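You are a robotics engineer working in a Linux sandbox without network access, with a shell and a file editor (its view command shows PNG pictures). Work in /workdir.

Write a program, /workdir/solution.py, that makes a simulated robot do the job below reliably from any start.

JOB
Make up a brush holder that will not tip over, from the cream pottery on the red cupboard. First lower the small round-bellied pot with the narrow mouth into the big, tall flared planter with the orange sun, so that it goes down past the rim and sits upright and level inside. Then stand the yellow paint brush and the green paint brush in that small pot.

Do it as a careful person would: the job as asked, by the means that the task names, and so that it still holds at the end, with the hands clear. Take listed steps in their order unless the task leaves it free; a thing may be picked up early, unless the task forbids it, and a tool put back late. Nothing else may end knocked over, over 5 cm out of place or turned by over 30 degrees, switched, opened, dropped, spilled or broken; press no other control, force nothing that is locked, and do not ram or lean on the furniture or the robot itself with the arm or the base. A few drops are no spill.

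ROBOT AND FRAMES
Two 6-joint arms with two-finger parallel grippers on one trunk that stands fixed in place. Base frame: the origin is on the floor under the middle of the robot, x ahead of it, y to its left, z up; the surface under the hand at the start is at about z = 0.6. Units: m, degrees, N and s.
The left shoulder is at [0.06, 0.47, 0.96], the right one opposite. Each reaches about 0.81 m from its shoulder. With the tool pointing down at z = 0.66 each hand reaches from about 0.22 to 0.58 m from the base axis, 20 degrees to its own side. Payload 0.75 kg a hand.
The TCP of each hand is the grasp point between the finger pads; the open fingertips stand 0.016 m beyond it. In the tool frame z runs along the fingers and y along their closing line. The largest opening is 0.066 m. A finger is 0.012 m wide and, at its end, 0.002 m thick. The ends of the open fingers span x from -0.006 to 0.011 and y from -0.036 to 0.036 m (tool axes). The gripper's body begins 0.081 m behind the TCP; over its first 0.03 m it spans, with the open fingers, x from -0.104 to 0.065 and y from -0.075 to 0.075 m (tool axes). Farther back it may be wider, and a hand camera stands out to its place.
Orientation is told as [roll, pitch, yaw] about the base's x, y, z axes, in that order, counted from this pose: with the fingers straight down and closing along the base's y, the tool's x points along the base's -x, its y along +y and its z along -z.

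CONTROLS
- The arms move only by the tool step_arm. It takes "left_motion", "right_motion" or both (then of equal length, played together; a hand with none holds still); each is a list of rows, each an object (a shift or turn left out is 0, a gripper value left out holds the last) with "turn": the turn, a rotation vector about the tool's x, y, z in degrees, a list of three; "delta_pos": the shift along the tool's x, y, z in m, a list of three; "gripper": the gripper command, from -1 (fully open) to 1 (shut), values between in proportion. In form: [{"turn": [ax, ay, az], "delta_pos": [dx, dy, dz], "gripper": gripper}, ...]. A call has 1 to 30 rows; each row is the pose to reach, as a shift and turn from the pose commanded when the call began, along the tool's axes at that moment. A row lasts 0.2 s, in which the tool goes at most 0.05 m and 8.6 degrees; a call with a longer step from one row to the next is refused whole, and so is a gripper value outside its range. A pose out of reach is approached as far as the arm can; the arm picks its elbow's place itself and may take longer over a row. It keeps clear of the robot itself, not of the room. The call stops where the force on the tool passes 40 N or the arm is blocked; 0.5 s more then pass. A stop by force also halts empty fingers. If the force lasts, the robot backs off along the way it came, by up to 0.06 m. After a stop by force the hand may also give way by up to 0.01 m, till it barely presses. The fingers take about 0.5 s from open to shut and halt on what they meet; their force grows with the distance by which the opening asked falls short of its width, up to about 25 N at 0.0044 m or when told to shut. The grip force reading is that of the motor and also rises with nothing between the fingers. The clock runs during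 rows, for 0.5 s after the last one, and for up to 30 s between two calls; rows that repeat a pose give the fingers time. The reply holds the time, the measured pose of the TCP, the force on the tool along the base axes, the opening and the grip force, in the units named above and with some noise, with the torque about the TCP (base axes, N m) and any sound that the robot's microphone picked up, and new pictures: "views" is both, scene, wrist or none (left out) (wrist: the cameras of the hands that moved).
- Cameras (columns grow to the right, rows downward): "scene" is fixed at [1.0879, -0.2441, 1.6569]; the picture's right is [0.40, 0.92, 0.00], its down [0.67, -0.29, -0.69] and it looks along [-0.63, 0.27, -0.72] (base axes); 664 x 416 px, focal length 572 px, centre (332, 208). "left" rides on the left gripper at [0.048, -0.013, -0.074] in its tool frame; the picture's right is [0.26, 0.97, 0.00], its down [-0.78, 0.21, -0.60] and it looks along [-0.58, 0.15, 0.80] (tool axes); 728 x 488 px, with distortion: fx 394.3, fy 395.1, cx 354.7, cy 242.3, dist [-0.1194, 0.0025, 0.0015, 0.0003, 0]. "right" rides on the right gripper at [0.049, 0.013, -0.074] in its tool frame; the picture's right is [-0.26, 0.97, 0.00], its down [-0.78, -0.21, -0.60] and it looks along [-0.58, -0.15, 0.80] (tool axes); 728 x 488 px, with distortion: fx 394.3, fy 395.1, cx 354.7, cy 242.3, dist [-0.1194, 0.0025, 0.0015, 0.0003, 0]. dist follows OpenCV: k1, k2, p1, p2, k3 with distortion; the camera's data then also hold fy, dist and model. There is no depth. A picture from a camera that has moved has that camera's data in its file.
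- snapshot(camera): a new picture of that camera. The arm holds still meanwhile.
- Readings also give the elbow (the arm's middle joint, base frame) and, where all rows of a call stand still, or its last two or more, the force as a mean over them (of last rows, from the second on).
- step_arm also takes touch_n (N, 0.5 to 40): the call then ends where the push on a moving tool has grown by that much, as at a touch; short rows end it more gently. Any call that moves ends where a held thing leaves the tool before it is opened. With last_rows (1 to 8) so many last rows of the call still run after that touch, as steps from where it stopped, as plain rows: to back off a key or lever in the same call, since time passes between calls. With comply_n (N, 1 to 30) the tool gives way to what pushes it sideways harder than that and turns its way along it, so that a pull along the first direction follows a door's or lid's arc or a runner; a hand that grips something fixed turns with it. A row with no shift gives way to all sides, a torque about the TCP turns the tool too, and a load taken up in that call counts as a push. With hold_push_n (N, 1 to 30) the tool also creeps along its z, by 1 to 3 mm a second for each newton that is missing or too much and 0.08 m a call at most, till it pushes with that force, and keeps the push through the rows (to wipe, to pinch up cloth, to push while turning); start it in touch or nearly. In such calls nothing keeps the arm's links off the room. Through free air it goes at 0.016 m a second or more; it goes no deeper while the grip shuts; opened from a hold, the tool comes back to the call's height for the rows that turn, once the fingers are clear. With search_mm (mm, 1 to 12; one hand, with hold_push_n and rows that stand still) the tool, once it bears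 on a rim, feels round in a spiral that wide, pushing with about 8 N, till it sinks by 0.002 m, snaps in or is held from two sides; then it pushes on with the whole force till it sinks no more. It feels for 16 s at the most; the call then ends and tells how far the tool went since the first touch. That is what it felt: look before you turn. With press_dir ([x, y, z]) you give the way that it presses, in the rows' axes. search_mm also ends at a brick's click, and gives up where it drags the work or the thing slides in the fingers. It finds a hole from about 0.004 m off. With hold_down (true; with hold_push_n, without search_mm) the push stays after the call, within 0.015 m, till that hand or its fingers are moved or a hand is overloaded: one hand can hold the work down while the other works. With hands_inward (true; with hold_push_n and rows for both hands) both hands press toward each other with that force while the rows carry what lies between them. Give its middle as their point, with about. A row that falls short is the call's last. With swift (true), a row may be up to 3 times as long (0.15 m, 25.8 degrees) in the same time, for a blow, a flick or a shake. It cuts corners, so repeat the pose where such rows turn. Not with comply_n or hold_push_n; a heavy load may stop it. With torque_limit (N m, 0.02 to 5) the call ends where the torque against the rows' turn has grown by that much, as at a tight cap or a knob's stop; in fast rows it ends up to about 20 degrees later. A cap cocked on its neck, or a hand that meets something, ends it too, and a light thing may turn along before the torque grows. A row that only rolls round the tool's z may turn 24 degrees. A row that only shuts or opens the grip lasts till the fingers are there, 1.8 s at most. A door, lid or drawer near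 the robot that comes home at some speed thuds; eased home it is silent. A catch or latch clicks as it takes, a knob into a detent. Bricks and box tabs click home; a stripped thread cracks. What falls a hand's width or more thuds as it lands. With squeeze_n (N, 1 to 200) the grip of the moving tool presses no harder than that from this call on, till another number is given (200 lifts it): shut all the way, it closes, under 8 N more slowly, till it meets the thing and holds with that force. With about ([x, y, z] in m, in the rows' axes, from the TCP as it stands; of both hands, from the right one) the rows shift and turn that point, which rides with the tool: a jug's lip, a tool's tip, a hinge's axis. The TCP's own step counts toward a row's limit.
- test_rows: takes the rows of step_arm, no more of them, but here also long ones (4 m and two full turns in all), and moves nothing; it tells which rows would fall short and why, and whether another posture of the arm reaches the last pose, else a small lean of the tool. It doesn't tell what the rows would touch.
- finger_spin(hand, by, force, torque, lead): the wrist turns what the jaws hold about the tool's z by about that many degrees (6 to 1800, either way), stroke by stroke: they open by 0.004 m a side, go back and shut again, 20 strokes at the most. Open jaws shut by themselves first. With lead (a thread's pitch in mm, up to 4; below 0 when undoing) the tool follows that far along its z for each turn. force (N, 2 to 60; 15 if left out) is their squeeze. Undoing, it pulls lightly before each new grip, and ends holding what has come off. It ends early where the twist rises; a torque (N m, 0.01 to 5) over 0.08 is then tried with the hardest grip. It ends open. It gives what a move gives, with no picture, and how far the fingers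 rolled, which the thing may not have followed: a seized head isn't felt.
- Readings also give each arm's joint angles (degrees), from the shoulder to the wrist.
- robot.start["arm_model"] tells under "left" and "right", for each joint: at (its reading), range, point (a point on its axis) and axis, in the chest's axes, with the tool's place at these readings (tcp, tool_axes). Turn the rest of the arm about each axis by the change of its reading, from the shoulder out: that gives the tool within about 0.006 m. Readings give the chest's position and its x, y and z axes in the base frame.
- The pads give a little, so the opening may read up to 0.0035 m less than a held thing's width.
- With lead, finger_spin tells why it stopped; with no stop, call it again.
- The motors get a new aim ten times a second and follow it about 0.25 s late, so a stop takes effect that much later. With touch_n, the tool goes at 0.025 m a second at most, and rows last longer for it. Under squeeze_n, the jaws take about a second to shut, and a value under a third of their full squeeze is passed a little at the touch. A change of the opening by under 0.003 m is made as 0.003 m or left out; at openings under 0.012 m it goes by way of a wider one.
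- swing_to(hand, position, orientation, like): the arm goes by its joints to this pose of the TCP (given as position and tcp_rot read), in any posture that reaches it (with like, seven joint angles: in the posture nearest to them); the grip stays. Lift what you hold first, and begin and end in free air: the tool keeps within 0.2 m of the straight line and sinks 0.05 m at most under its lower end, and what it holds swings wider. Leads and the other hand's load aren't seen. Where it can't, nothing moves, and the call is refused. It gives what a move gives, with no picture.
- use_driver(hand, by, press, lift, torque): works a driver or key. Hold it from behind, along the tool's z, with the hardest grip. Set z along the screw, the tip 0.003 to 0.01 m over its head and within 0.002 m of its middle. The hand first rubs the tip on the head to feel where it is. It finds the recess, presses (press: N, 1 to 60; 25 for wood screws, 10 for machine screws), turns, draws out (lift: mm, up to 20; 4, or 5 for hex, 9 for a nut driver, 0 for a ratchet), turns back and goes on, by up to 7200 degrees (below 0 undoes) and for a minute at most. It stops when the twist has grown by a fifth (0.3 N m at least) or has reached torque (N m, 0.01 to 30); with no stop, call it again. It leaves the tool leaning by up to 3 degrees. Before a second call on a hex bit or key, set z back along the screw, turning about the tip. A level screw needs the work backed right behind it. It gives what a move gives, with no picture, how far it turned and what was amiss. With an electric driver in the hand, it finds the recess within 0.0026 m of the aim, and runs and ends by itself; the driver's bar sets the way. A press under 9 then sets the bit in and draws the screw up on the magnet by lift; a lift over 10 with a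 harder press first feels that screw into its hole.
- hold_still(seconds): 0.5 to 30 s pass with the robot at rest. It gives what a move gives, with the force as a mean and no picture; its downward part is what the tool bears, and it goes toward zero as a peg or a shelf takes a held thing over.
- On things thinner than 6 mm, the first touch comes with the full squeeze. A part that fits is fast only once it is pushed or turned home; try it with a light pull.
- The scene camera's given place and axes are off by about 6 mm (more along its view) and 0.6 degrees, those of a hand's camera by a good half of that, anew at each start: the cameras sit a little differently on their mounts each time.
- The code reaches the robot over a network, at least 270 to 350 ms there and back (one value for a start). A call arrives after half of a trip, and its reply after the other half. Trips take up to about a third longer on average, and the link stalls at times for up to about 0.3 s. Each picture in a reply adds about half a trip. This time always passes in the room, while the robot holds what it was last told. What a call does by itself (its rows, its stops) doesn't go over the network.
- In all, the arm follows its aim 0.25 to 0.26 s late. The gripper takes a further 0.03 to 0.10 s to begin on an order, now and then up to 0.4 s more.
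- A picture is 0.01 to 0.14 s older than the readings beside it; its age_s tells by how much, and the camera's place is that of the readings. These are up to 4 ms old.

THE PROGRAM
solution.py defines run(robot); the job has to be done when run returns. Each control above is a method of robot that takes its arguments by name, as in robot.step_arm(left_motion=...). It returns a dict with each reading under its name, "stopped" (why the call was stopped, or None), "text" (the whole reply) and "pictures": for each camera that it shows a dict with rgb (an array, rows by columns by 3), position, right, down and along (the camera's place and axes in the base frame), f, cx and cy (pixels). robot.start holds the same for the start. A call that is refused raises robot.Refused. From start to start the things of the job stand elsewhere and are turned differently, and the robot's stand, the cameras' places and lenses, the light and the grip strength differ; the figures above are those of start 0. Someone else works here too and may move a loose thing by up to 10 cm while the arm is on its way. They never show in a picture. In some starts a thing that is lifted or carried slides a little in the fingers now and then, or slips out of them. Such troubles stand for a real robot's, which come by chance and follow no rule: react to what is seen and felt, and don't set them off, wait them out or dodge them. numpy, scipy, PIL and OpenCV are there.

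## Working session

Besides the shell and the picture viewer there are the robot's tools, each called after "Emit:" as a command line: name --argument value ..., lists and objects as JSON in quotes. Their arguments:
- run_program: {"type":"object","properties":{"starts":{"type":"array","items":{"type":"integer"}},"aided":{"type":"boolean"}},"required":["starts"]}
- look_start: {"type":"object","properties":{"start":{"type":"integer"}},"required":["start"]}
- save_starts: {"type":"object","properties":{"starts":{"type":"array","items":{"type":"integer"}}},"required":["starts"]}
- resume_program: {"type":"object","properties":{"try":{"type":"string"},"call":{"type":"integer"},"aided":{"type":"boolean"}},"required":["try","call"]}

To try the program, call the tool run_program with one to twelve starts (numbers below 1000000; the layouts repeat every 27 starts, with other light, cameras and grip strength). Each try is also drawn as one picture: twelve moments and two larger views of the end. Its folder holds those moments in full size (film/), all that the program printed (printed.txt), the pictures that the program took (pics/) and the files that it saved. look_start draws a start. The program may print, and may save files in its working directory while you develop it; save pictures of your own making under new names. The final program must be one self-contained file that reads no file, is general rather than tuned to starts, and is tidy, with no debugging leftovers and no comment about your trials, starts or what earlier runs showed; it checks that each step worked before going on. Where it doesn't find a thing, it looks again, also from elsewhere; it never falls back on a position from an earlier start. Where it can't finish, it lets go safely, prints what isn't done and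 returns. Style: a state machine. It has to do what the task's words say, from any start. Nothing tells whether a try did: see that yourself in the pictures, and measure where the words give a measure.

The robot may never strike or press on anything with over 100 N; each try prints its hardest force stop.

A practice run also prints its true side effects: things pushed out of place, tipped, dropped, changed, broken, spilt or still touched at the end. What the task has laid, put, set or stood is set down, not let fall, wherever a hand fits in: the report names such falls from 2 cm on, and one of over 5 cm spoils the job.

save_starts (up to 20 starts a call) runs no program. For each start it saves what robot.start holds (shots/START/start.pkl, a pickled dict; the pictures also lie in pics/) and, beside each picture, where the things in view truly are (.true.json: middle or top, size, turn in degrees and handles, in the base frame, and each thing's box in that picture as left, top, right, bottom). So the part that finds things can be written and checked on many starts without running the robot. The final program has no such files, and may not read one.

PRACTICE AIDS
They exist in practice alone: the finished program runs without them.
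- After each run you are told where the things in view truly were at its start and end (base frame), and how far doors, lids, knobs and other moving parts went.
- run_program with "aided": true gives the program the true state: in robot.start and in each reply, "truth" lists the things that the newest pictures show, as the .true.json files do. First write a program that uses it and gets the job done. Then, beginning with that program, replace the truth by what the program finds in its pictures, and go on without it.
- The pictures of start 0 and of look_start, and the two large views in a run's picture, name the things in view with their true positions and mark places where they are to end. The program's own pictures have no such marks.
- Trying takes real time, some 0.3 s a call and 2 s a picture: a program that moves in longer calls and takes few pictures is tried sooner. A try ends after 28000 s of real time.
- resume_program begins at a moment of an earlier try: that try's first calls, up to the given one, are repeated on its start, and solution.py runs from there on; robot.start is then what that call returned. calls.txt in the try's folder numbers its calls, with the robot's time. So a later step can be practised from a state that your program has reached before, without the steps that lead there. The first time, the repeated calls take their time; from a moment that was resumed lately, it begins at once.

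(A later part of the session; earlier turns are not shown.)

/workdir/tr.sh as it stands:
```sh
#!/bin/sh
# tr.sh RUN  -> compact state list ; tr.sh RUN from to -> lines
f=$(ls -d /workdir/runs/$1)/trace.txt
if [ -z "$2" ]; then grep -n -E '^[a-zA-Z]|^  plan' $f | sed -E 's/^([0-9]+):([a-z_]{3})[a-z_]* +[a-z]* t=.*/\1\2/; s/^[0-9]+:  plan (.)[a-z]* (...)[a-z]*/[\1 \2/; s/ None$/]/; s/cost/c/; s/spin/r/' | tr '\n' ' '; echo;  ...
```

```bash
cd /workdir; cp -r src old/src_v9; for s in 444 471 498 525 473 474; do echo "== $s"; ./tr.sh 045_start$s | sed -E 's/[0-9]+([a-z]{3})/\1/g' | fold -w 230; done; cat endm.py; python3 endm.py 045
```

```text
== 444
sur dec loo dec [l pot g14 r240 c3.4] app gra lif car low rel ins dec loo dec [r yel s141 p25 r10 c2.2] app gra lif car low rel ins dec loo dec [l pla g7 r60 c6.2 [388.3 140.1 600. ] app gra sli ins dec [l gre s55 p-15 r-10 c6.1 [
465. 300. 604.] app gra lif car low rel dec [l gre s123 p25 r-10 c1.5] app gra lif car low rel ins dec fin 
== 471
sur dec loo dec [l pot g14 r240 c3.3] app gra lif car low rel ins dec loo dec [r yel s141 p25 r10 c2.1] app gra lif car low rel ins dec loo dec [l pla g7 r60 c5.8 [383.3 139.4 600. ] app gra sli ins dec [l gre s55 p-15 r-10 c6.2 [
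465. 300. 604.] app gra lif car low rel dec [l gre s123 p25 r-10 c1.5] app gra lif car low rel ins dec fin 
== 498
sur dec loo dec [l pot g14 r240 c3.4] app gra lif car low rel ins dec loo dec [r yel s140 p15 r10 c2.0] app gra lif car low rel ins dec loo dec [l pla g-7 r210 c6.2 [373.4 152.6 600. ] app gra sli ins dec [l gre s104 p-25 r0 c7.2 
[440. 325. 604.] app gra lif car low rel dec [l gre s140 p15 r-10 c2.7] app gra lif car low rel ins dec fin 
== 525
sur dec loo dec [l pot g14 r240 c3.3] app gra lif car low rel ins dec loo dec [r yel s141 p25 r10 c2.1] app gra lif 70:SETBACK the right arm stopped in row 7 (right hand): the held thing left the tool; the commanded pose is now th
e measured one rec dec ins dec [r yel s122 p5 r10 c4.3 [452.9 -70.  604. ] app gra lif car low rel dec [l yel s140 p15 r0 c0.2] app gra lif car low rel ins dec loo dec [l pla g-7 r240 c5.8 [385.1 137.9 600. ] app gra sli ins dec [
l gre s79 p-25 r-10 c7.1 [465. 300. 604.] app gra lif car low rel dec [l gre s123 p25 r-10 c1.7] app gra lif car car low rel ins dec fin 
== 473
sur dec loo dec [l pot g0 r0 c2.9] app gra lif car low rel ins dec loo dec [r yel s142 p35 r0 c1.8] app gra lif car low rel ins dec loo dec [l pla g-7 r240 c4.7 [364.8 177.3 600. ] app gra sli ins dec [l gre s122 p-5f r0 c5.8 [230
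.  127.9 604. ] app gra lif car low rel dec [r gre s141 p25 r0 c2.1] app gra lif car low rel ins dec fin 
== 474
sur dec loo dec [l pot g-21 r20 c3.6] app gra lif car 28:SETBACK the left arm stopped in row 7 (left hand): the held thing left the tool; the commanded pose is now the measured one rec dec exa dec [l pot g-14 r0 c3.1] app dec [l p
ot g0 r180 c2.9] app gra lif car 63:SETBACK the left arm stopped in row 5 (left hand): the held thing left the tool; the commanded pose is now the measured one rec dec exa dec [l pot g0 r50 c2.9] app gra lif car low rel ins dec [l
 yel s140 p5 r19 c3.4] app gra lif car low rel ins dec loo dec [r gre s140 p15 r19 c5.7] app gra lif car low rel dec [r gre s141 p25 r0 c2.6] app gra lif car car low rel ins dec fin 
import sys,glob,re
from PIL import Image, ImageDraw
pre=sys.argv[1]
ds=sorted(glob.glob(f'runs/{pre}_start*'))
W,H=420,300
im=Image.new('RGB',(W*4,H*((len(ds)+3)//4)))
import numpy as np
for i,d in enumerate(ds):
    f=sorted(glob.glob(d+'/film/*.png'))[-1]
    a=Image.open(f).convert('RGB')
    A=np.array(a).astype(int)
    R,G,B=A[...,0],A[...,1],A[...,2]
    m=(G>R*1.15)&(G>B*1.3)&(G>50)
    y=(R>120)&(G>0.7*R)&(G<0.95*R)&(B<0.25*R)
    import cv2
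    s=cv2.GaussianBlur(m.astype('f4'),(0,0),18)*cv2.GaussianBlur(y.astype('f4'),(0,0),18)*cv2.GaussianBlur(((R>1.8*G)&(R>1.8*B)).astype('f4'),(0,0),30)**2
    cy,cx=np.unravel_index(s.argmax(),s.shape)
    k=a.width/664
    c=a.crop((int(cx-105*k),int(cy-75*k),int(cx+105*k),int(cy+75*k))).resize((W,H),Image.LANCZOS)
    ImageDraw.Draw(c).text((4,4),d.split('start')[1],fill='yellow')
    im.paste(c,((i%4)*W,(i//4)*H))
im.save('t.png')
```

View /workdir/t.png

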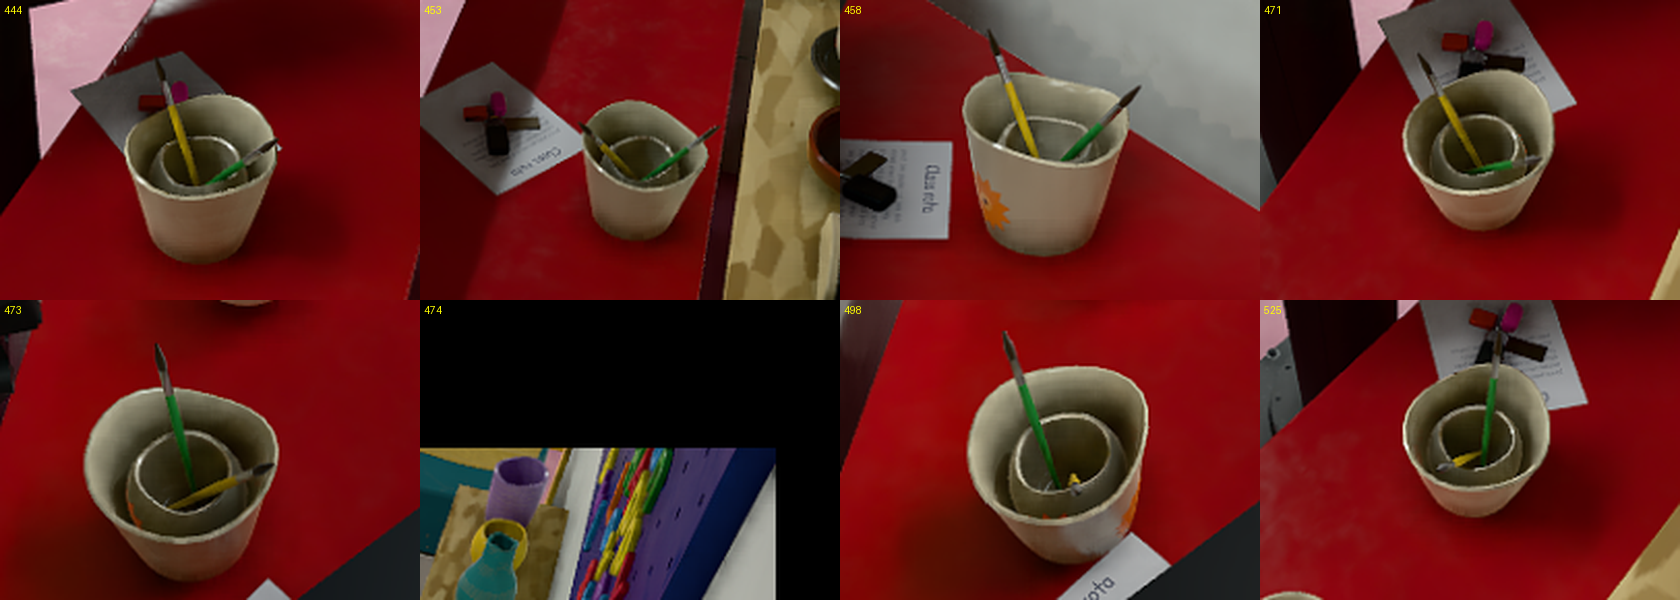

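View /workdir/runs/045_start474/film.png

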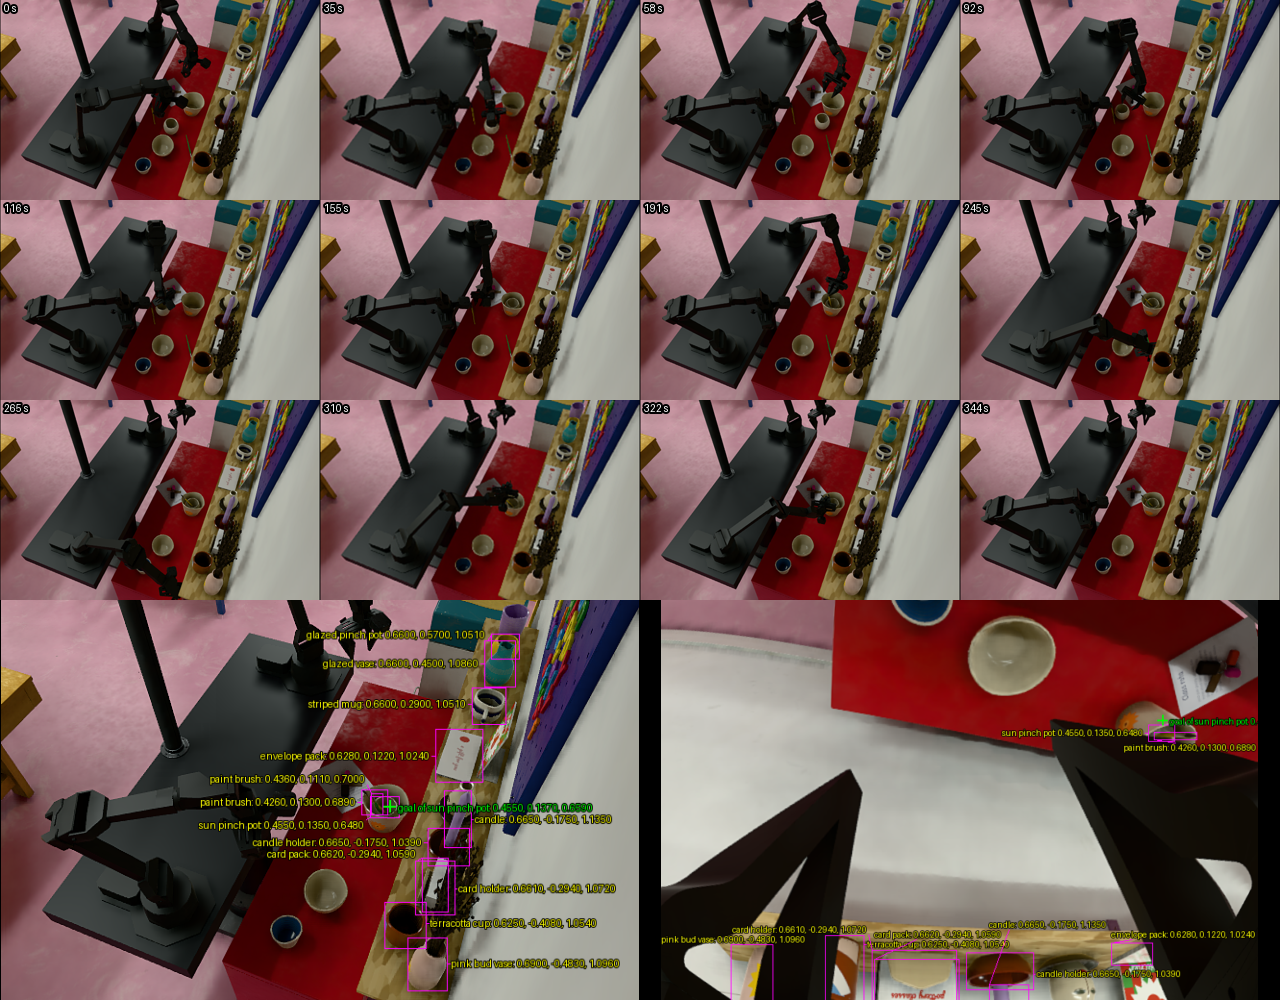

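```bash
cd /workdir && ./build.sh final && cat build.sh && wc solution.py && awk 'length>120' solution.py | wc -l && python3 -m pyflakes solution.py 2>&1 | head; grep -n -E "open\(|pickle|json|truth|INJECT|print\(" solution.py; sed -n 1,245p solution.py
```

```text
2457 solution.py
#!/bin/sh
# ./build.sh dev ['{"pot":3}'] | final
cd /workdir; if [ "$1" = final ]; then cat src/[a-y]_*.py > solution.py; else cat src/[a-z]_*.py > solution.py; [ -n "$2" ] && sed -i "s/^INJECT = {}   #INJ/INJECT = $2/" solution.py; fi; python3 -m py_compile solution.py && wc -l solution.py
  2457  15080 122529 solution.py
0
python3.13: No module named pyflakes
1567:def footprint(thing, poses):
1575:    points = footprint(thing, poses)
1596:    points, room = footprint(thing, poses), room_on_top(world, thing, poses)
1728:    extra += 10 * ramp(room, -0.008, -0.028) + 6 * (1 - world.is_bare(footprint(pot, upright)).mean())
1970:                print("Setback:", setback)
2146:            print(f"No way is seen to get {thing} to its place")
2190:            print(f"What is needed for {self.wanted} was not found")
2451:            print("Not done:", "; ".join(undone))
2453:            print("Done: the pot sits in the planter and both brushes stand in it")
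"""Builds a brush holder: the small pot goes into the planter, then both brushes into the pot.

The cameras are tied to the arms by a Kalman filter that matches outlines of the known shapes.
A sampling planner picks hand, grip and path, and a state machine runs the job.
"""
from collections import namedtuple
from contextlib import suppress

import cv2
import numpy as np
from scipy.sparse.csgraph import dijkstra
from scipy.spatial.transform import Rotation

# ---------------------------------------------------------------- geometry and kinematics

HANDS = ("left", "right")
UP = np.array([0.0, 0.0, 1.0])
DOWN_POSE = np.diag([-1.0, 1.0, -1.0])
DEG = np.pi / 180

SHOULDER = {"left": np.array([0.06, 0.47, 0.96]), "right": np.array([0.06, -0.47, 0.96])}
UPPER, UPPER_BEND, FORE, HAND = 0.30585, 11.227 * DEG, 0.30, 0.1998
FLANGE = np.array([[0.0, 0, 1], [0, 1, 0], [-1, 0, 0]])
FULL_OPEN = 0.066


def other_hand(hand):
    return HANDS[hand == "left"]


def nearest_hands(point):
    return sorted(HANDS, key=lambda hand: length(SHOULDER[hand] - point))


def unit(v):
    v = np.asarray(v, float)
    return v / (length(v)[..., None] + 1e-12)


def length(v):
    return np.sqrt(np.sum(np.square(v), -1))


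def rot(vec):
    vec = np.asarray(vec, float)
    return Rotation.from_rotvec(vec.reshape(-1, 3)).as_matrix().reshape(vec.shape + (3,))


def rotvec(R):
    return Rotation.from_matrix(R.reshape(-1, 3, 3)).as_rotvec().reshape(R.shape[:-1])


def axis_rot(axis, angle):
    """Rotation matrices about a coordinate axis for an array of angles."""
    angle = np.asarray(angle, float)
    c, s = np.cos(angle), np.sin(angle)
    i, j = (axis + 1) % 3, (axis + 2) % 3
    R = np.zeros(angle.shape + (3, 3))
    R[..., axis, axis] = 1
    R[..., i, i], R[..., j, j], R[..., i, j], R[..., j, i] = c, c, -s, s
    return R


def heading(angle):
    angle = np.asarray(angle, float)
    return np.stack([np.cos(angle), np.sin(angle), np.zeros_like(angle)], -1)


def bearing(v):
    return np.arctan2(v[..., 1], v[..., 0])


def tilt(pose):
    return np.arccos(np.clip(pose.axis[..., 2], -1, 1))


def grid(*axes):
    """All combinations of the given values, one flat array for each axis."""
    return [a.ravel() for a in np.meshgrid(*axes, indexing="ij")]


class Pose:
    """A rigid pose, or an array of them that broadcasts like any numpy array."""

    def __init__(self, p, R):
        p, R = np.asarray(p, float), np.asarray(R, float)
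        self.shape = np.broadcast_shapes(p.shape[:-1], R.shape[:-2])
        self.p, self.R = np.broadcast_to(p, self.shape + (3,)), np.broadcast_to(R, self.shape + (3, 3))

    def __getitem__(self, index):
        return Pose(self.p[index], self.R[index])

    def __matmul__(self, other):
        return Pose(self.p + (self.R @ other.p[..., None])[..., 0], self.R @ other.R)

    def inv(self):
        Rt = np.swapaxes(self.R, -1, -2)
        return Pose(-(Rt @ self.p[..., None])[..., 0], Rt)

    def apply(self, points):
        return self.p[..., None, :] + points @ np.swapaxes(self.R, -1, -2)

    def shifted(self, offset):
        return Pose(self.p + offset, self.R)

    def toward(self, other, share):
        share = np.asarray(share, float)[..., None]
        return Pose(self.p + share * (other.p - self.p), rot(share * rotvec(other.R @ self.inv().R)) @ self.R)

    @property
    def axis(self):
        return self.R[..., 2]


def forward(hand, q):
    """Elbow, wrist and tool pose for joint vectors of any leading shape."""
    q = np.asarray(q, float)
    Rz = axis_rot(2, q[..., 0])
    elbow = SHOULDER[hand] + UPPER * (Rz @ axis_rot(1, q[..., 1] + UPPER_BEND))[..., 2]
    Rf = Rz @ axis_rot(1, q[..., 1] + q[..., 2])
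    wrist = elbow + FORE * Rf[..., 0]
    R = Rf @ axis_rot(0, q[..., 3]) @ axis_rot(1, q[..., 4]) @ axis_rot(0, q[..., 5]) @ FLANGE
    return elbow, wrist, Pose(wrist + HAND * R[..., 2], R)


def tool_at(hand, q):
    return forward(hand, q)[2]


def inverse(hand, pose):
    """Elbow-up, wrist-down joint vectors for tool poses; NaN where a pose is out of reach."""
    w = pose.p - HAND * pose.axis - SHOULDER[hand]
    q0 = bearing(w)
    r = np.hypot(w[..., 0], w[..., 1])
    d = np.hypot(r, w[..., 2])
    with np.errstate(invalid="ignore"):
        a = np.arccos((UPPER ** 2 + d ** 2 - FORE ** 2) / (2 * UPPER * d))
        b = np.arccos((FORE ** 2 + d ** 2 - UPPER ** 2) / (2 * FORE * d))
    rise = np.arctan2(w[..., 2], r)
    q1 = np.pi / 2 - rise - a - UPPER_BEND
    q2 = b - rise - q1
    M = np.swapaxes(axis_rot(2, q0) @ axis_rot(1, q1 + q2), -1, -2) @ pose.R @ FLANGE.T
    q4 = np.arccos(np.clip(M[..., 0, 0], -1, 1))
    q3 = np.arctan2(M[..., 1, 0], -M[..., 2, 0])
    q5 = np.arctan2(M[..., 0, 1], M[..., 0, 2])
    return np.stack([q0, q1, q2, q3, q4, q5], -1)


Reading = namedtuple("Reading", "q pose width angles")


def read_arm(hand, reply):
    R = Rotation.from_euler("xyz", reply[hand + "_tcp_rot"], degrees=True).as_matrix() @ DOWN_POSE
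    a, s = reply[hand + "_joint angles"], -1 if hand == "left" else 1
    q = np.radians([s * a[0], a[1], a[3] - 90, s * a[4], a[5], s * a[6]])
    return Reading(q, Pose(reply[hand + "_position"], R), reply[hand + "_grip_width"], a)


# ---------------------------------------------------------------- pictures

def sample(image, u, outside=0.0):
    """Bilinear lookup of an image at pixel positions of any shape."""
    h, w = image.shape
    x, y = np.nan_to_num(u[..., 0], nan=-9), np.nan_to_num(u[..., 1], nan=-9)
    inside = (x >= 0) & (y >= 0) & (x < w - 1) & (y < h - 1)
    x, y = np.where(inside, x, 0), np.where(inside, y, 0)
    i, j = y.astype(int), x.astype(int)
    a, b, flat, k = y - i, x - j, image.ravel(), i * w + j
    value = (1 - a) * ((1 - b) * flat[k] + b * flat[k + 1]) + a * ((1 - b) * flat[k + w] + b * flat[k + w + 1])
    return np.where(inside, value, outside)


def ramp(value, low, high):
    return np.clip((value - low) / (high - low), 0, 1)


class View:
    """One picture with its camera data, the arms' readings and its colour maps."""

    def __init__(self, camera, picture, readings):
        self.camera, self.readings = camera, dict(readings)
        u, _, v = np.linalg.svd(np.stack([picture["right"], picture["down"], picture["along"]], 1))
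        self.given = Pose(picture["position"], u @ v)
        self.fitted = self.given       # the camera's pose as estimated with this picture
        self.matched = {}              # for each thing, how many of its points matched and how many were in view
        self.f = np.array([picture["f"], picture.get("fy", picture["f"])])
        self.centre = np.array([picture["cx"], picture["cy"]]) - 0.5
        self.dist = picture.get("dist", np.zeros(5))
        self.size = np.array(picture["rgb"].shape[1::-1])
        R, G, B = cv2.split(cv2.GaussianBlur(picture["rgb"].astype("f4"), (0, 0), 0.7))
        peak = np.maximum(np.maximum(R, G), B)
        paint, greenness = np.clip((G - B) / (peak + 12), 0, 1), ramp(G / (R + 1), 1.0, 1.2)
        vivid = paint / 2 + np.log1p(np.maximum(G - B, 0) / 8) / 6
        red = (R > 28) & (R > 1.8 * G) & (R > 1.6 * B) & (G - B < 0.12 * R)
        self.maps = {
            "light": G,
            "shade": np.sqrt(peak),
            "dark": peak < 32,
            "red": red,
            "bare": red,
            "glow": (R - G) / np.percentile(np.r_[(R - G)[red], 100], 70),
            "ground": red | (G > 70) & (paint < 0.08),
            "cream": (G > 35) & (G > 0.28 * R) & (G - B > 0.03 * G) & (G < 1.15 * R),
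            "blue": (B > 30) & (B > 1.6 * R) & (B > G),
            "paint": paint,
            "vivid": vivid,
            "yellow": vivid * (1 - greenness),
            "green": vivid * greenness,
        }
        self.maps = {name: image.astype("f4") for name, image in self.maps.items()}

    def matches(self):
        return sum(fits for fits, _ in self.matched.values())

    def at(self, name, u, blur=0, outside=0.0):
        if blur and (name, blur) not in self.maps:
            self.maps[name, blur] = cv2.GaussianBlur(self.maps[name], (0, 0), blur)
        return sample(self.maps[(name, blur) if blur else name], u, outside)

    def pixels(self, points):
        """Pixel positions of points in the camera's frame."""
        x = points[..., :2] / np.maximum(points[..., 2:], 1e-3)
        r2 = np.minimum((x * x).sum(-1, keepdims=True), 2.4)
        k, a, b = self.dist, x[..., :1], x[..., 1:]
        skew = np.concatenate([2 * k[2] * a * b + k[3] * (r2 + 2 * a * a),
                               k[2] * (r2 + 2 * b * b) + 2 * k[3] * a * b], -1)
        return (x * (1 + k[0] * r2 + k[1] * r2 * r2) + np.where(r2 < 2.4, skew, 0)) * self.f + self.centre

    def shows(self, u, border=3):
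        return np.all((u > border) & (u < self.size - 1 - border), -1)

    def across(self, u, normal, blur=0):
        """A lookup of the maps at so many pixels, or units of the blur, along the normals."""
        return lambda name, by: self.at(name, u + np.multiply(by, blur or 1)[..., None] * normal, blur)


def best_step(score, steps, reach):
    """Where each row of scores peaks within its reach, and whether the peak counts."""
    score = np.where(np.abs(steps) <= reach[:, None] + 0.5, score, 0)
    weighted = score * (1 - 0.4 * np.square(steps / (reach[:, None] + 0.5)))
    rows, j = np.arange(len(score)), np.clip(weighted.argmax(1), 1, len(steps) - 2)
    before, peak, after = score[rows, j - 1], score[rows, j], score[rows, j + 1]
    fine = np.clip(0.5 * (before - after) / np.minimum(before - 2 * peak + after, -1e-6), -1, 1)
    offset = steps[j] + fine * (steps[1] - steps[0])
    return offset, (peak > 0.3) & (np.abs(offset) < reach)
```

```bash
cd /workdir && cp solution.py old/final_v9.py && grep -n "#" solution.py | grep -v -- "-----" | sed -E 's/.*# /# /' | cut -c1-130; python3 - <<'EOF'
import ast,re
s=open('solution.py').read();t=ast.parse(s)
names=set()
for n in ast.walk(t):
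    if isinstance(n,(ast.FunctionDef,ast.ClassDef)):names.add(n.name)
for n in t.body:
    if isinstance(n,ast.Assign):
        for x in ast.walk(n):
            if isinstance(x,ast.Name) and isinstance(x.ctx,ast.Store):names.add(x.id)
print('unused:',[n for n in names if len(re.findall(r'\b'+n+r'\b',s))<2])
print(re.findall(r'(?i).*\b(?:trial|debug|todo|earlier run|layout|start \d+)\b.*',s))
EOF
```

```text
# the camera's pose as estimated with this picture
# for each thing, how many of its points matched and how many were in view
# height of the cupboard's top
# the shelf begins above the top's back edge
# from the back edge to the wall
# thickness of the pottery
# height of the pot's middle, however it lies
# A feature is a set of points on a thing, each with the direction in which the picture is searched.
# `bend` tells how they move with the thing's shape terms. `respond` scores positions shifted by so
# many pixels, and `rough` does the same in a blurred picture, in units of the blur.
# the hand that holds it
# the vessel that it stands in or leans on
# part of a tool's error that changes with the posture
# the top's back edge: its normal and its distance
# how well a picture showed it, that picture, and two sight lines to it
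# whether something may have fallen since it was last looked at
# where the planter stood when it was last lost from sight
# poses for the estimate, or for a batch of states X
# changes of the world
# what a picture can show
# the filter's update
# from behind, the shelf hides the edge
# about how far the hand goes for a radian of each joint
# height of flat things, such as keys, that may lie on the top
# how the pot's wall leans in at the rim
# how far the planter may be slid to make room
# `relay` is where the thing is to rest on the top if it cannot go straight to its goal.
# a slanted finger would ride on the rim
# a pot that has sagged in the fingers may touch down a little askew
# the first brush had better lean away from where the hands come from
# a grip force below this is not the fingers' full strength
# the way that each joint last went
# further lag when going up and going down
# openings at which the fingers hold a wall or a handle
# a pot that stands on its base is seen to lean less than this
# a plan that costs more is a reason to make room
# pictures that tied each hand to the room
# how far the planter has been slid
# what is known
# looking and going places
# states
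# the lower fingertip lands first
# and is to touch it first
unused: ['__matmul__', '__getitem__']
[]
```

Emit:
run_program --starts '[610,611,612,613,614,615,616,617,618,619,620,621]'

```text
start 610: the program ran to its end; ended at 182 s after 73 calls; force stops 0; side effects: none; picture: runs/046_start610/film.png
truly, at the start (base frame, m): sun pinch pot middle [0.438, 0.066, 0.641], turned 43.0 degrees; sun planter top [0.365, 0.205, 0.607], turned -53.0 degrees; paint brush middle [0.286, 0.002, 0.604], turned 118.0 degrees; sun cup top [0.438, 0.066, 0.607], turned 43.0 degrees; paint brush middle [0.577, 0.164, 0.604], turned 129.0 degrees; envelope pack middle [0.499, 0.389, 1.024], turned -45.0 degrees; saucer middle [0.654, 0.287, 1.03], turned -53.0 degrees; voucher stand middle [0.554, 0.451, 1.105], turned -45.0 degrees; cream bud vase middle [0.654, 0.287, 1.078], turned -53.0 degrees; striped mug middle [0.403, 0.53, 1.051], turned -45.0 degrees; sun planter middle [0.365, 0.205, 0.657], turned -53.0 degrees; candle holder middle [0.736, 0.205, 1.039], turned -45.0 degrees; key bunch middle [0.183, 0.234, 0.61], turned -25.0 degrees; sun bowl middle [0.555, -0.019, 0.636], turned -65.0 degrees; rota sheet middle [0.174, 0.227, 0.601], its own corners [[0.06, 0.292, 0.601], [0.08, 0.134, 0.6], [0.289, 0.161, 0.605], [0.267, 0.32, 0.6]], 100% lying open
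truly, at the end (base frame, m): sun pinch pot middle [0.368, 0.205, 0.648], turned 94.0 degrees; sun planter top [0.365, 0.205, 0.607], turned -53.0 degrees; paint brush middle [0.348, 0.226, 0.689], turned 132.0 degrees; sun cup top [0.368, 0.205, 0.614], turned 94.0 degrees; paint brush middle [0.394, 0.189, 0.692], turned -8.0 degrees; striped mug middle [0.403, 0.53, 1.051], turned -45.0 degrees; envelope pack middle [0.499, 0.389, 1.024], turned -45.0 degrees; voucher stand middle [0.554, 0.451, 1.105], turned -45.0 degrees; cream bud vase middle [0.654, 0.287, 1.078], turned -53.0 degrees; saucer middle [0.654, 0.287, 1.03], turned -53.0 degrees
truly, parts that move: red cupboard right door turns from 0 (shut) to 110 (open) degrees: 0 at the start, 0 to 0 on the way, 0 at the end
Done: the pot sits in the planter and both brushes stand in it

start 611: the program ran to its end; ended at 227 s after 98 calls; force stops 0; side effects: none; picture: runs/046_start611/film.png
truly, at the start (base frame, m): sun pinch pot middle [0.413, 0.121, 0.641], turned -53.0 degrees; sun planter top [0.359, 0.305, 0.607], turned -124.0 degrees; paint brush middle [0.277, 0.042, 0.604], turned 125.0 degrees; paint brush middle [0.547, 0.209, 0.604], turned -21.0 degrees; envelope pack middle [0.464, 0.424, 1.024], turned -45.0 degrees; saucer middle [0.618, 0.322, 1.03], turned -53.0 degrees; voucher stand middle [0.519, 0.487, 1.105], turned -45.0 degrees; cream bud vase middle [0.618, 0.322, 1.078], turned -53.0 degrees; sun planter middle [0.359, 0.305, 0.657], turned -124.0 degrees; candle holder middle [0.7, 0.24, 1.039], turned -45.0 degrees; candle middle [0.7, 0.24, 1.135], turned -45.0 degrees; sun bowl middle [0.52, 0.017, 0.636], turned -65.0 degrees;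 key bunch middle [0.148, 0.269, 0.61], turned -25.0 degrees; rota sheet middle [0.139, 0.262, 0.601], its own corners [[0.024, 0.328, 0.601], [0.045, 0.169, 0.6], [0.253, 0.197, 0.605], [0.232, 0.355, 0.6]], 100% lying open; doodled cup middle [0.587, -0.134, 0.635], turned -53.0 degrees
truly, at the end (base frame, m): sun pinch pot middle [0.363, 0.306, 0.648], turned 36.0 degrees; sun planter top [0.36, 0.305, 0.607], turned -124.0 degrees; paint brush middle [0.341, 0.325, 0.689], turned 140.0 degrees; sun cup top [0.363, 0.306, 0.614], turned 36.0 degrees; paint brush middle [0.388, 0.288, 0.692], turned -17.0 degrees; envelope pack middle [0.464, 0.424, 1.024], turned -45.0 degrees; voucher stand middle [0.519, 0.487, 1.105], turned -45.0 degrees; cream bud vase middle [0.618, 0.322, 1.078], turned -53.0 degrees; saucer middle [0.618, 0.322, 1.03], turned -53.0 degrees; sun planter middle [0.36, 0.305, 0.656], turned -124.0 degrees
truly, parts that move: red cupboard right door turns from 0 (shut) to 110 (open) degrees: 0 at the start, 0 to 0 on the way, 0 at the end
Done: the pot sits in the planter and both brushes stand in it

start 612: the program ran to its end; ended at 321 s after 129 calls; force stops 1, the hardest at 40 N; side effects: none; picture: runs/046_start612/film.png
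truly, at the start (base frame, m): sun pinch pot middle [0.454, 0.158, 0.641], turned -43.0 degrees; sun planter top [0.33, 0.241, 0.607], turned -53.0 degrees; paint brush middle [0.398, -0.037, 0.604], turned -58.0 degrees; paint brush middle [0.528, 0.23, 0.604], turned -37.0 degrees; envelope pack middle [0.464, 0.424, 1.024], turned -45.0 degrees; voucher stand middle [0.519, 0.487, 1.105], turned -45.0 degrees; saucer middle [0.618, 0.322, 1.03], turned -53.0 degrees; striped mug middle [0.368, 0.565, 1.051], turned -45.0 degrees; cream bud vase middle [0.618, 0.322, 1.078], turned -53.0 degrees; sun planter middle [0.33, 0.241, 0.657], turned -53.0 degrees; candle holder middle [0.7, 0.24, 1.039], turned -45.0 degrees; candle middle [0.7, 0.24, 1.135], turned -45.0 degrees; sun bowl middle [0.52, 0.017, 0.636], turned -65.0 degrees; glazed vase middle [0.255, 0.679, 1.086], turned 88.0 degrees; key bunch middle [0.148, 0.269, 0.61], turned -25.0 degrees; rota sheet middle [0.139, 0.262, 0.601], its own corners [[0.024, 0.328, 0.601], [0.045, 0.169, 0.6], [0.253, 0.197, 0.605], [0.232, 0.355, 0.6]], 100% lying open
truly, at the end (base frame, m): sun pinch pot middle [0.333, 0.239, 0.648], turned 7.0 degrees; sun planter top [0.33, 0.241, 0.607], turned -53.0 degrees; paint brush middle [0.363, 0.239, 0.69], turned 6.0 degrees; sun cup top [0.333, 0.239, 0.614], turned 7.0 degrees; paint brush middle [0.311, 0.261, 0.702], turned 152.0 degrees; envelope pack middle [0.464, 0.424, 1.024], turned -45.0 degrees; striped mug middle [0.368, 0.565, 1.051], turned -45.0 degrees; voucher stand middle [0.519, 0.487, 1.105], turned -45.0 degrees; glazed vase middle [0.255, 0.679, 1.086], turned 88.0 degrees; cream bud vase middle [0.618, 0.322, 1.078], turned -53.0 degrees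; saucer middle [0.618, 0.322, 1.03], turned -53.0 degrees
truly, parts that move: red cupboard right door turns from 0 (shut) to 110 (open) degrees: 0 at the start, 0 to 0 on the way, 0 at the end
Setback: the left arm stopped in row 4 (left hand): the force on the tool passed its limit at 40 N (the readings are from after the stop); the commanded pose is now the measured one
Done: the pot sits in the planter and both brushes stand in it

start 613: the program ran to its end; ended at 230 s after 102 calls; force stops 0; side effects: none; picture: runs/046_start613/film.png
truly, at the start (base frame, m): sun pinch pot middle [0.449, 0.085, 0.641], turned -53.0 degrees; sun planter top [0.365, 0.205, 0.607], turned -53.0 degrees; paint brush middle [0.373, -0.068, 0.604], turned 103.0 degrees; paint brush middle [0.491, 0.262, 0.604], turned -46.0 degrees; envelope pack middle [0.499, 0.389, 1.024], turned -45.0 degrees; striped mug middle [0.403, 0.53, 1.051], turned -45.0 degrees; voucher stand middle [0.554, 0.451, 1.105], turned -45.0 degrees; saucer middle [0.654, 0.287, 1.03], turned -53.0 degrees; cream bud vase middle [0.654, 0.287, 1.078], turned -53.0 degrees; sun planter middle [0.365, 0.205, 0.657], turned -53.0 degrees; glazed vase middle [0.29, 0.643, 1.086], turned 88.0 degrees; candle holder middle [0.736, 0.205, 1.039], turned -45.0 degrees; sun bowl middle [0.555, -0.019, 0.636], turned -65.0 degrees; candle middle [0.736, 0.205, 1.135], turned -45.0 degrees; key bunch middle [0.183, 0.234, 0.61], turned -25.0 degrees; rota sheet middle [0.174, 0.227, 0.601], its own corners [[0.06, 0.292, 0.601], [0.08, 0.134, 0.6], [0.289, 0.161, 0.605], [0.267, 0.32, 0.6]], 100% lying open
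truly, at the end (base frame, m): sun pinch pot middle [0.367, 0.204, 0.648], turned -1.0 degrees; sun planter top [0.365, 0.205, 0.607], turned -53.0 degrees; paint brush middle [0.395, 0.196, 0.689], turned -15.0 degrees; sun cup top [0.367, 0.204, 0.614], turned -1.0 degrees; paint brush middle [0.358, 0.236, 0.702], turned 135.0 degrees; striped mug middle [0.403, 0.53, 1.051], turned -45.0 degrees; envelope pack middle [0.499, 0.389, 1.024], turned -45.0 degrees; glazed vase middle [0.29, 0.643, 1.086], turned 88.0 degrees; voucher stand middle [0.554, 0.451, 1.105], turned -45.0 degrees; glazed pinch pot middle [0.205, 0.728, 1.051], turned -126.0 degrees; cream bud vase middle [0.654, 0.287, 1.078], turned -53.0 degrees; saucer middle [0.654, 0.287, 1.03], turned -53.0 degrees
truly, parts that move: red cupboard right door turns from 0 (shut) to 110 (open) degrees: 0 at the start, 0 to 0 on the way, 0 at the end
Done: the pot sits in the planter and both brushes stand in it

start 614: the program ran to its end; ended at 325 s after 133 calls; force stops 0; side effects: none; picture: runs/046_start614/film.png
truly, at the start (base frame, m): sun pinch pot middle [0.401, -0.208, 0.641], turned 88.0 degrees; sun planter top [0.523, 0.015, 0.607], turned -53.0 degrees; paint brush middle [0.237, -0.134, 0.604], turned -81.0 degrees; sun cup top [0.401, -0.208, 0.607], turned 88.0 degrees; paint brush middle [0.56, -0.316, 0.604], turned 78.0 degrees; key bunch middle [0.345, 0.086, 0.61], turned -70.0 degrees; rota sheet middle [0.333, 0.087, 0.601], its own corners [[0.299, 0.215, 0.601], [0.202, 0.088, 0.6], [0.368, -0.04, 0.605], [0.465, 0.087, 0.6]], 100% lying open; candle holder middle [0.715, -0.325, 1.039], turned -90.0 degrees; sun planter middle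 [0.523, 0.015, 0.657], turned -53.0 degrees; card holder middle [0.711, -0.444, 1.072], turned -90.0 degrees; sun bowl middle [0.429, -0.356, 0.636], turned -110.0 degrees; saucer middle [0.715, -0.21, 1.03], turned -98.0 degrees; doodled cup middle [0.37, -0.51, 0.635], turned -98.0 degrees; cream bud vase middle [0.715, -0.21, 1.078], turned -98.0 degrees; envelope pack middle [0.678, -0.028, 1.024], turned -90.0 degrees
truly, at the end (base frame, m): sun pinch pot middle [0.523, 0.033, 0.648], turned 169.0 degrees; sun planter top [0.519, 0.035, 0.607], turned -44.0 degrees; paint brush middle [0.5, 0.052, 0.689], turned 150.0 degrees; sun cup top [0.523, 0.033, 0.614], turned 169.0 degrees; paint brush middle [0.542, 0.009, 0.691], turned -40.0 degrees
Setback: a straight move is out of the left arm's reach
Done: the pot sits in the planter and both brushes stand in it

start 615: the program ran to its end; ended at 194 s after 78 calls; force stops 0; side effects: none; picture: runs/046_start615/film.png
truly, at the start (base frame, m): sun pinch pot middle [0.378, -0.307, 0.641], turned -98.0 degrees; paint brush middle [0.241, -0.406, 0.604], turned 86.0 degrees; sun cup top [0.378, -0.307, 0.607], turned -98.0 degrees; paint brush middle [0.518, -0.371, 0.604], turned -78.0 degrees; key bunch middle [0.295, -0.014, 0.61], turned -70.0 degrees; rota sheet middle [0.283, -0.013, 0.601], its own corners [[0.249, 0.115, 0.601], [0.152, -0.012, 0.6], [0.318, -0.14, 0.605], [0.415, -0.013, 0.6]], 100% lying open; sun planter middle [0.484, -0.116, 0.657], turned 152.0 degrees; sun bowl middle [0.379, -0.456, 0.636], turned -110.0 degrees; envelope pack middle [0.628, -0.128, 1.024], turned -90.0 degrees; saucer middle [0.665, -0.309, 1.03], turned -98.0 degrees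; striped mug middle [0.66, 0.04, 1.051], turned -90.0 degrees; candle holder middle [0.665, -0.425, 1.039], turned -90.0 degrees; cream bud vase middle [0.665, -0.309, 1.078], turned -98.0 degrees; doodled cup middle [0.32, -0.61, 0.635], turned -98.0 degrees; candle middle [0.665, -0.425, 1.135], turned -90.0 degrees; card holder middle [0.661, -0.543, 1.072], turned -90.0 degrees
truly, at the end (base frame, m): sun pinch pot middle [0.486, -0.115, 0.648], turned -151.0 degrees; paint brush middle [0.492, -0.144, 0.691], turned -72.0 degrees; paint brush middle [0.467, -0.093, 0.692], turned 147.0 degrees; cream bud vase middle [0.665, -0.309, 1.078], turned -98.0 degrees; saucer middle [0.665, -0.309, 1.03], turned -98.0 degrees; candle middle [0.665, -0.425, 1.135], turned -90.0 degrees; candle holder middle [0.665, -0.425, 1.039], turned -90.0 degrees; glazed vase middle [0.66, 0.2, 1.086], turned 43.0 degrees; envelope pack middle [0.628, -0.128, 1.024], turned -90.0 degrees; card pack middle [0.662, -0.543, 1.059], turned -90.0 degrees; card holder middle [0.661, -0.543, 1.072], turned -90.0 degrees
Done: the pot sits in the planter and both brushes stand in it

start 616: the program ran to its end; ended at 249 s after 101 calls; force stops 0; side effects: none; picture: runs/046_start616/film.png
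truly, at the start (base frame, m): sun pinch pot middle [0.413, 0.121, 0.641], turned -53.0 degrees; sun planter top [0.33, 0.241, 0.607], turned -53.0 degrees; paint brush middle [0.403, -0.059, 0.604], turned -34.0 degrees; sun cup top [0.413, 0.121, 0.607], turned -53.0 degrees; paint brush middle [0.569, 0.162, 0.604], turned 132.0 degrees; envelope pack middle [0.464, 0.424, 1.024], turned -45.0 degrees; saucer middle [0.618, 0.322, 1.03], turned -53.0 degrees; cream bud vase middle [0.618, 0.322, 1.078], turned -53.0 degrees; voucher stand middle [0.519, 0.487, 1.105], turned -45.0 degrees; sun planter middle [0.33, 0.241, 0.657], turned -53.0 degrees; striped mug middle [0.368, 0.566, 1.051], turned -45.0 degrees; candle holder middle [0.7, 0.241, 1.039], turned -45.0 degrees; sun bowl middle [0.52, 0.017, 0.636], turned -65.0 degrees; candle middle [0.7, 0.241, 1.135], turned -45.0 degrees; doodled cup middle [0.587, -0.134, 0.635], turned -53.0 degrees; key bunch middle [0.147, 0.269, 0.61], turned -25.0 degrees
truly, at the end (base frame, m): sun pinch pot middle [0.331, 0.24, 0.648], turned 46.0 degrees; sun planter top [0.33, 0.241, 0.607], turned -53.0 degrees; paint brush middle [0.36, 0.236, 0.689], turned -3.0 degrees; sun cup top [0.331, 0.24, 0.614], turned 46.0 degrees; paint brush middle [0.359, 0.226, 0.693], turned -3.0 degrees; envelope pack middle [0.464, 0.424, 1.024], turned -45.0 degrees; striped mug middle [0.368, 0.566, 1.051], turned -45.0 degrees; voucher stand middle [0.519, 0.487, 1.105], turned -45.0 degrees; saucer middle [0.618, 0.322, 1.03], turned -53.0 degrees; cream bud vase middle [0.618, 0.322, 1.078], turned -53.0 degrees; sun planter middle [0.33, 0.241, 0.656], turned -53.0 degrees; key bunch middle [0.147, 0.269, 0.61],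 turned -25.0 degrees; rota sheet middle [0.139, 0.262, 0.601], its own corners [[0.024, 0.328, 0.601], [0.045, 0.169, 0.6], [0.253, 0.197, 0.605], [0.232, 0.355, 0.6]], 100% lying open; candle holder middle [0.7, 0.241, 1.039], turned -45.0 degrees
truly, parts that move: red cupboard right door turns from 0 (shut) to 110 (open) degrees: 0 at the start, 0 to 0 on the way, 0 at the end
Done: the pot sits in the planter and both brushes stand in it

start 617: the program ran to its end; ended at 214 s after 88 calls; force stops 0; side effects: none; picture: runs/046_start617/film.png
truly, at the start (base frame, m): sun pinch pot middle [0.343, -0.205, 0.641], turned -3.0 degrees; paint brush middle [0.249, -0.282, 0.604], turned 73.0 degrees; sun cup top [0.343, -0.205, 0.607], turned -3.0 degrees; paint brush middle [0.538, -0.324, 0.604], turned -101.0 degrees; envelope pack middle [0.628, -0.028, 1.024], turned -90.0 degrees; candle holder middle [0.665, -0.325, 1.039], turned -90.0 degrees; sun bowl middle [0.379, -0.356, 0.636], turned -110.0 degrees; card pack middle [0.662, -0.443, 1.059], turned -90.0 degrees; card holder middle [0.661, -0.443, 1.072], turned -90.0 degrees; key bunch middle [0.295, 0.086, 0.61], turned -70.0 degrees; terracotta cup middle [0.625, -0.558, 1.054], turned -98.0 degrees; candle middle [0.665, -0.325, 1.135], turned -90.0 degrees; rota sheet middle [0.283, 0.087, 0.601], its own corners [[0.249, 0.215, 0.601], [0.152, 0.088, 0.6], [0.318, -0.04, 0.605], [0.415, 0.087, 0.6]], 100% lying open; saucer middle [0.665, -0.209, 1.03], turned -98.0 degrees; sun planter middle [0.502, -0.038, 0.657], turned -116.0 degrees; cream bud vase middle [0.665, -0.209, 1.078], turned -98.0 degrees
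truly, at the end (base frame, m): sun pinch pot middle [0.504, -0.034, 0.648], turned 109.0 degrees; paint brush middle [0.516, -0.061, 0.689], turned -67.0 degrees; sun cup top [0.504, -0.034, 0.614], turned 109.0 degrees; paint brush middle [0.488, -0.009, 0.693], turned 145.0 degrees; candle middle [0.665, -0.325, 1.135], turned -90.0 degrees; candle holder middle [0.665, -0.325, 1.039], turned -90.0 degrees; card pack middle [0.662, -0.443, 1.059], turned -90.0 degrees; glazed vase middle [0.66, 0.3, 1.086], turned 43.0 degrees; card holder middle [0.661, -0.443, 1.072], turned -90.0 degrees; terracotta cup middle [0.625, -0.558, 1.054], turned -98.0 degrees; cream bud vase middle [0.665, -0.209, 1.078], turned -98.0 degrees; saucer middle [0.665, -0.209, 1.03], turned -98.0 degrees
Done: the pot sits in the planter and both brushes stand in it

start 618: the program ran to its end; ended at 254 s after 107 calls; force stops 0; side effects: none; picture: runs/046_start618/film.png
truly, at the start (base frame, m): sun pinch pot middle [0.413, 0.121, 0.641], turned -53.0 degrees; sun planter top [0.357, 0.364, 0.607], turned -146.0 degrees; paint brush middle [0.282, -0.009, 0.604], turned 145.0 degrees; paint brush middle [0.424, 0.27, 0.604], turned 53.0 degrees; envelope pack middle [0.464, 0.424, 1.024], turned -45.0 degrees; striped mug middle [0.368, 0.566, 1.051], turned -45.0 degrees; sun planter middle [0.357, 0.364, 0.657], turned -146.0 degrees; voucher stand middle [0.519, 0.487, 1.105], turned -45.0 degrees; sun bowl middle [0.52, 0.017, 0.636], turned -65.0 degrees; saucer middle [0.618, 0.322, 1.03], turned -53.0 degrees; key bunch middle [0.147, 0.269, 0.61], turned -25.0 degrees; rota sheet middle [0.139, 0.262, 0.601], its own corners [[0.024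, 0.328, 0.601], [0.045, 0.169, 0.6], [0.253, 0.197, 0.605], [0.232, 0.355, 0.6]], 100% lying open; cream bud vase middle [0.618, 0.322, 1.078], turned -53.0 degrees; glazed vase middle [0.254, 0.679, 1.086], turned 88.0 degrees; doodled cup middle [0.587, -0.134, 0.635], turned -53.0 degrees; candle holder middle [0.7, 0.241, 1.039], turned -45.0 degrees
truly, at the end (base frame, m): sun pinch pot middle [0.358, 0.363, 0.648], turned 76.0 degrees; sun planter top [0.356, 0.364, 0.607], turned -147.0 degrees; paint brush middle [0.333, 0.378, 0.69], turned 141.0 degrees; sun cup top [0.358, 0.363, 0.614], turned 76.0 degrees; paint brush middle [0.386, 0.348, 0.694], turned -2.0 degrees; envelope pack middle [0.464, 0.424, 1.024], turned -45.0 degrees; striped mug middle [0.368, 0.566, 1.051], turned -45.0 degrees; voucher stand middle [0.519, 0.487, 1.105], turned -45.0 degrees; glazed vase middle [0.254, 0.679, 1.086], turned 88.0 degrees; cream bud vase middle [0.618, 0.322, 1.078], turned -53.0 degrees; saucer middle [0.618, 0.322, 1.03], turned -53.0 degrees; glazed pinch pot middle [0.169, 0.764, 1.051], turned -126.0 degrees; sun planter middle [0.356, 0.364, 0.656], turned -147.0 degrees
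Setback: the green brush is not between the fingers
Done: the pot sits in the planter and both brushes stand in it

start 619: the program ran to its end; ended at 244 s after 95 calls; force stops 0; side effects: none; picture: runs/046_start619/film.png
truly, at the start (base frame, m): sun pinch pot middle [0.428, -0.257, 0.641], turned -98.0 degrees; paint brush middle [0.255, -0.265, 0.604], turned -108.0 degrees; sun cup top [0.428, -0.257, 0.607], turned -98.0 degrees; paint brush middle [0.558, -0.293, 0.604], turned 84.0 degrees; key bunch middle [0.345, 0.036, 0.61], turned -70.0 degrees; rota sheet middle [0.333, 0.037, 0.601], its own corners [[0.299, 0.165, 0.601], [0.202, 0.038, 0.6], [0.368, -0.09, 0.605], [0.465, 0.037, 0.6]], 100% lying open; sun bowl middle [0.429, -0.406, 0.636], turned -110.0 degrees; sun planter middle [0.527, -0.07, 0.657], turned -127.0 degrees; candle holder middle [0.715, -0.375, 1.039], turned -90.0 degrees; doodled cup middle [0.37, -0.56, 0.635], turned -98.0 degrees; saucer middle [0.715, -0.259, 1.03], turned -98.0 degrees; cream bud vase middle [0.715, -0.259, 1.078], turned -98.0 degrees; envelope pack middle [0.678, -0.078, 1.024], turned -90.0 degrees; striped mug middle [0.71, 0.09, 1.051], turned -90.0 degrees
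truly, at the end (base frame, m): sun pinch pot middle [0.528, -0.068, 0.648], turned -140.0 degrees; paint brush middle [0.502, -0.055, 0.689], turned 156.0 degrees; paint brush middle [0.497, -0.065, 0.693], turned 151.0 degrees
truly, parts that move: red cupboard right door turns from 0 (shut) to 110 (open) degrees: 0 at the start, 0 to 0 on the way, 0 at the end
Done: the pot sits in the planter and both brushes stand in it

start 620: the program ran to its end; ended at 216 s after 93 calls; force stops 0; side effects: none; picture: runs/046_start620/film.png
truly, at the start (base frame, m): sun pinch pot middle [0.449, 0.085, 0.641], turned -53.0 degrees; sun planter top [0.365, 0.205, 0.607], turned -53.0 degrees; paint brush middle [0.313, 0.002, 0.604], turned 136.0 degrees; sun cup top [0.449, 0.085, 0.607], turned -53.0 degrees; paint brush middle [0.515, 0.228, 0.604], turned -57.0 degrees; envelope pack middle [0.499, 0.389, 1.024], turned -45.0 degrees; voucher stand middle [0.554, 0.451, 1.105], turned -45.0 degrees; striped mug middle [0.403, 0.53, 1.051], turned -45.0 degrees; saucer middle [0.654, 0.287, 1.03], turned -53.0 degrees; cream bud vase middle [0.654, 0.287, 1.078], turned -53.0 degrees; sun planter middle [0.365, 0.205, 0.657], turned -53.0 degrees; candle holder middle [0.736, 0.205, 1.039], turned -45.0 degrees; sun bowl middle [0.555, -0.019, 0.636], turned -65.0 degrees; key bunch middle [0.183, 0.234, 0.61], turned -25.0 degrees; rota sheet middle [0.174, 0.227, 0.601], its own corners [[0.06, 0.292, 0.601], [0.08, 0.134, 0.6], [0.289, 0.161, 0.605], [0.267, 0.32, 0.6]], 100% lying open
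truly, at the end (base frame, m): sun pinch pot middle [0.368, 0.203, 0.648], turned -22.0 degrees; paint brush middle [0.349, 0.226, 0.689], turned 130.0 degrees; sun cup top [0.368, 0.203, 0.614], turned -22.0 degrees; paint brush middle [0.394, 0.187, 0.691], turned -14.0 degrees; striped mug middle [0.403, 0.53, 1.051], turned -45.0 degrees; envelope pack middle [0.499, 0.389, 1.024], turned -45.0 degrees; voucher stand middle [0.554, 0.451, 1.105], turned -45.0 degrees; cream bud vase middle [0.654, 0.287, 1.078], turned -53.0 degrees; saucer middle [0.654, 0.287, 1.03], turned -53.0 degrees
truly, parts that move: red cupboard right door turns from 0 (shut) to 110 (open) degrees: 0 at the start, 0 to 0 on the way, 0 at the end
Done: the pot sits in the planter and both brushes stand in it

start 621: the program ran to its end; ended at 334 s after 128 calls; force stops 0; side effects: sun planter was pushed out of place; picture: runs/046_start621/film.png
truly, at the start (base frame, m): sun pinch pot middle [0.449, 0.085, 0.641], turned -53.0 degrees; sun planter top [0.351, 0.182, 0.607], turned -136.0 degrees; paint brush middle [0.277, -0.013, 0.604], turned -36.0 degrees; paint brush middle [0.54, 0.215, 0.604], turned -57.0 degrees; envelope pack middle [0.499, 0.389, 1.024], turned -45.0 degrees; saucer middle [0.654, 0.287, 1.03], turned -53.0 degrees; voucher stand middle [0.554, 0.451, 1.105], turned -45.0 degrees; striped mug middle [0.403, 0.53, 1.051], turned -45.0 degrees; cream bud vase middle [0.654, 0.287, 1.078], turned -53.0 degrees; sun planter middle [0.351, 0.182, 0.657], turned -136.0 degrees; candle holder middle [0.736, 0.205, 1.039], turned -45.0 degrees; key bunch middle [0.183, 0.234, 0.61], turned -25.0 degrees; rota sheet middle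 [0.174, 0.227, 0.601], its own corners [[0.06, 0.292, 0.601], [0.08, 0.134, 0.6], [0.289, 0.161, 0.605], [0.267, 0.32, 0.6]], 100% lying open; sun bowl middle [0.555, -0.019, 0.636], turned -65.0 degrees
truly, at the end (base frame, m): sun pinch pot middle [0.268, 0.13, 0.648], turned 52.0 degrees; sun planter top [0.272, 0.132, 0.607], turned -64.0 degrees; paint brush middle [0.239, 0.135, 0.69], turned 173.0 degrees; sun cup top [0.268, 0.13, 0.614], turned 52.0 degrees; paint brush middle [0.298, 0.121, 0.693], turned -40.0 degrees; striped mug middle [0.403, 0.53, 1.051], turned -45.0 degrees; envelope pack middle [0.499, 0.389, 1.024], turned -45.0 degrees; voucher stand middle [0.554, 0.451, 1.105], turned -45.0 degrees; cream bud vase middle [0.654, 0.287, 1.078], turned -53.0 degrees; saucer middle [0.654, 0.287, 1.03], turned -53.0 degrees
truly, parts that move: red cupboard right door turns from 0 (shut) to 110 (open) degrees: 0 at the start, 0 to 0 on the way, 0 at the end
Setback: a straight move is out of the right arm's reach
Setback: the yellow brush is no longer in the hand
Done: the pot sits in the planter and both brushes stand in it
```

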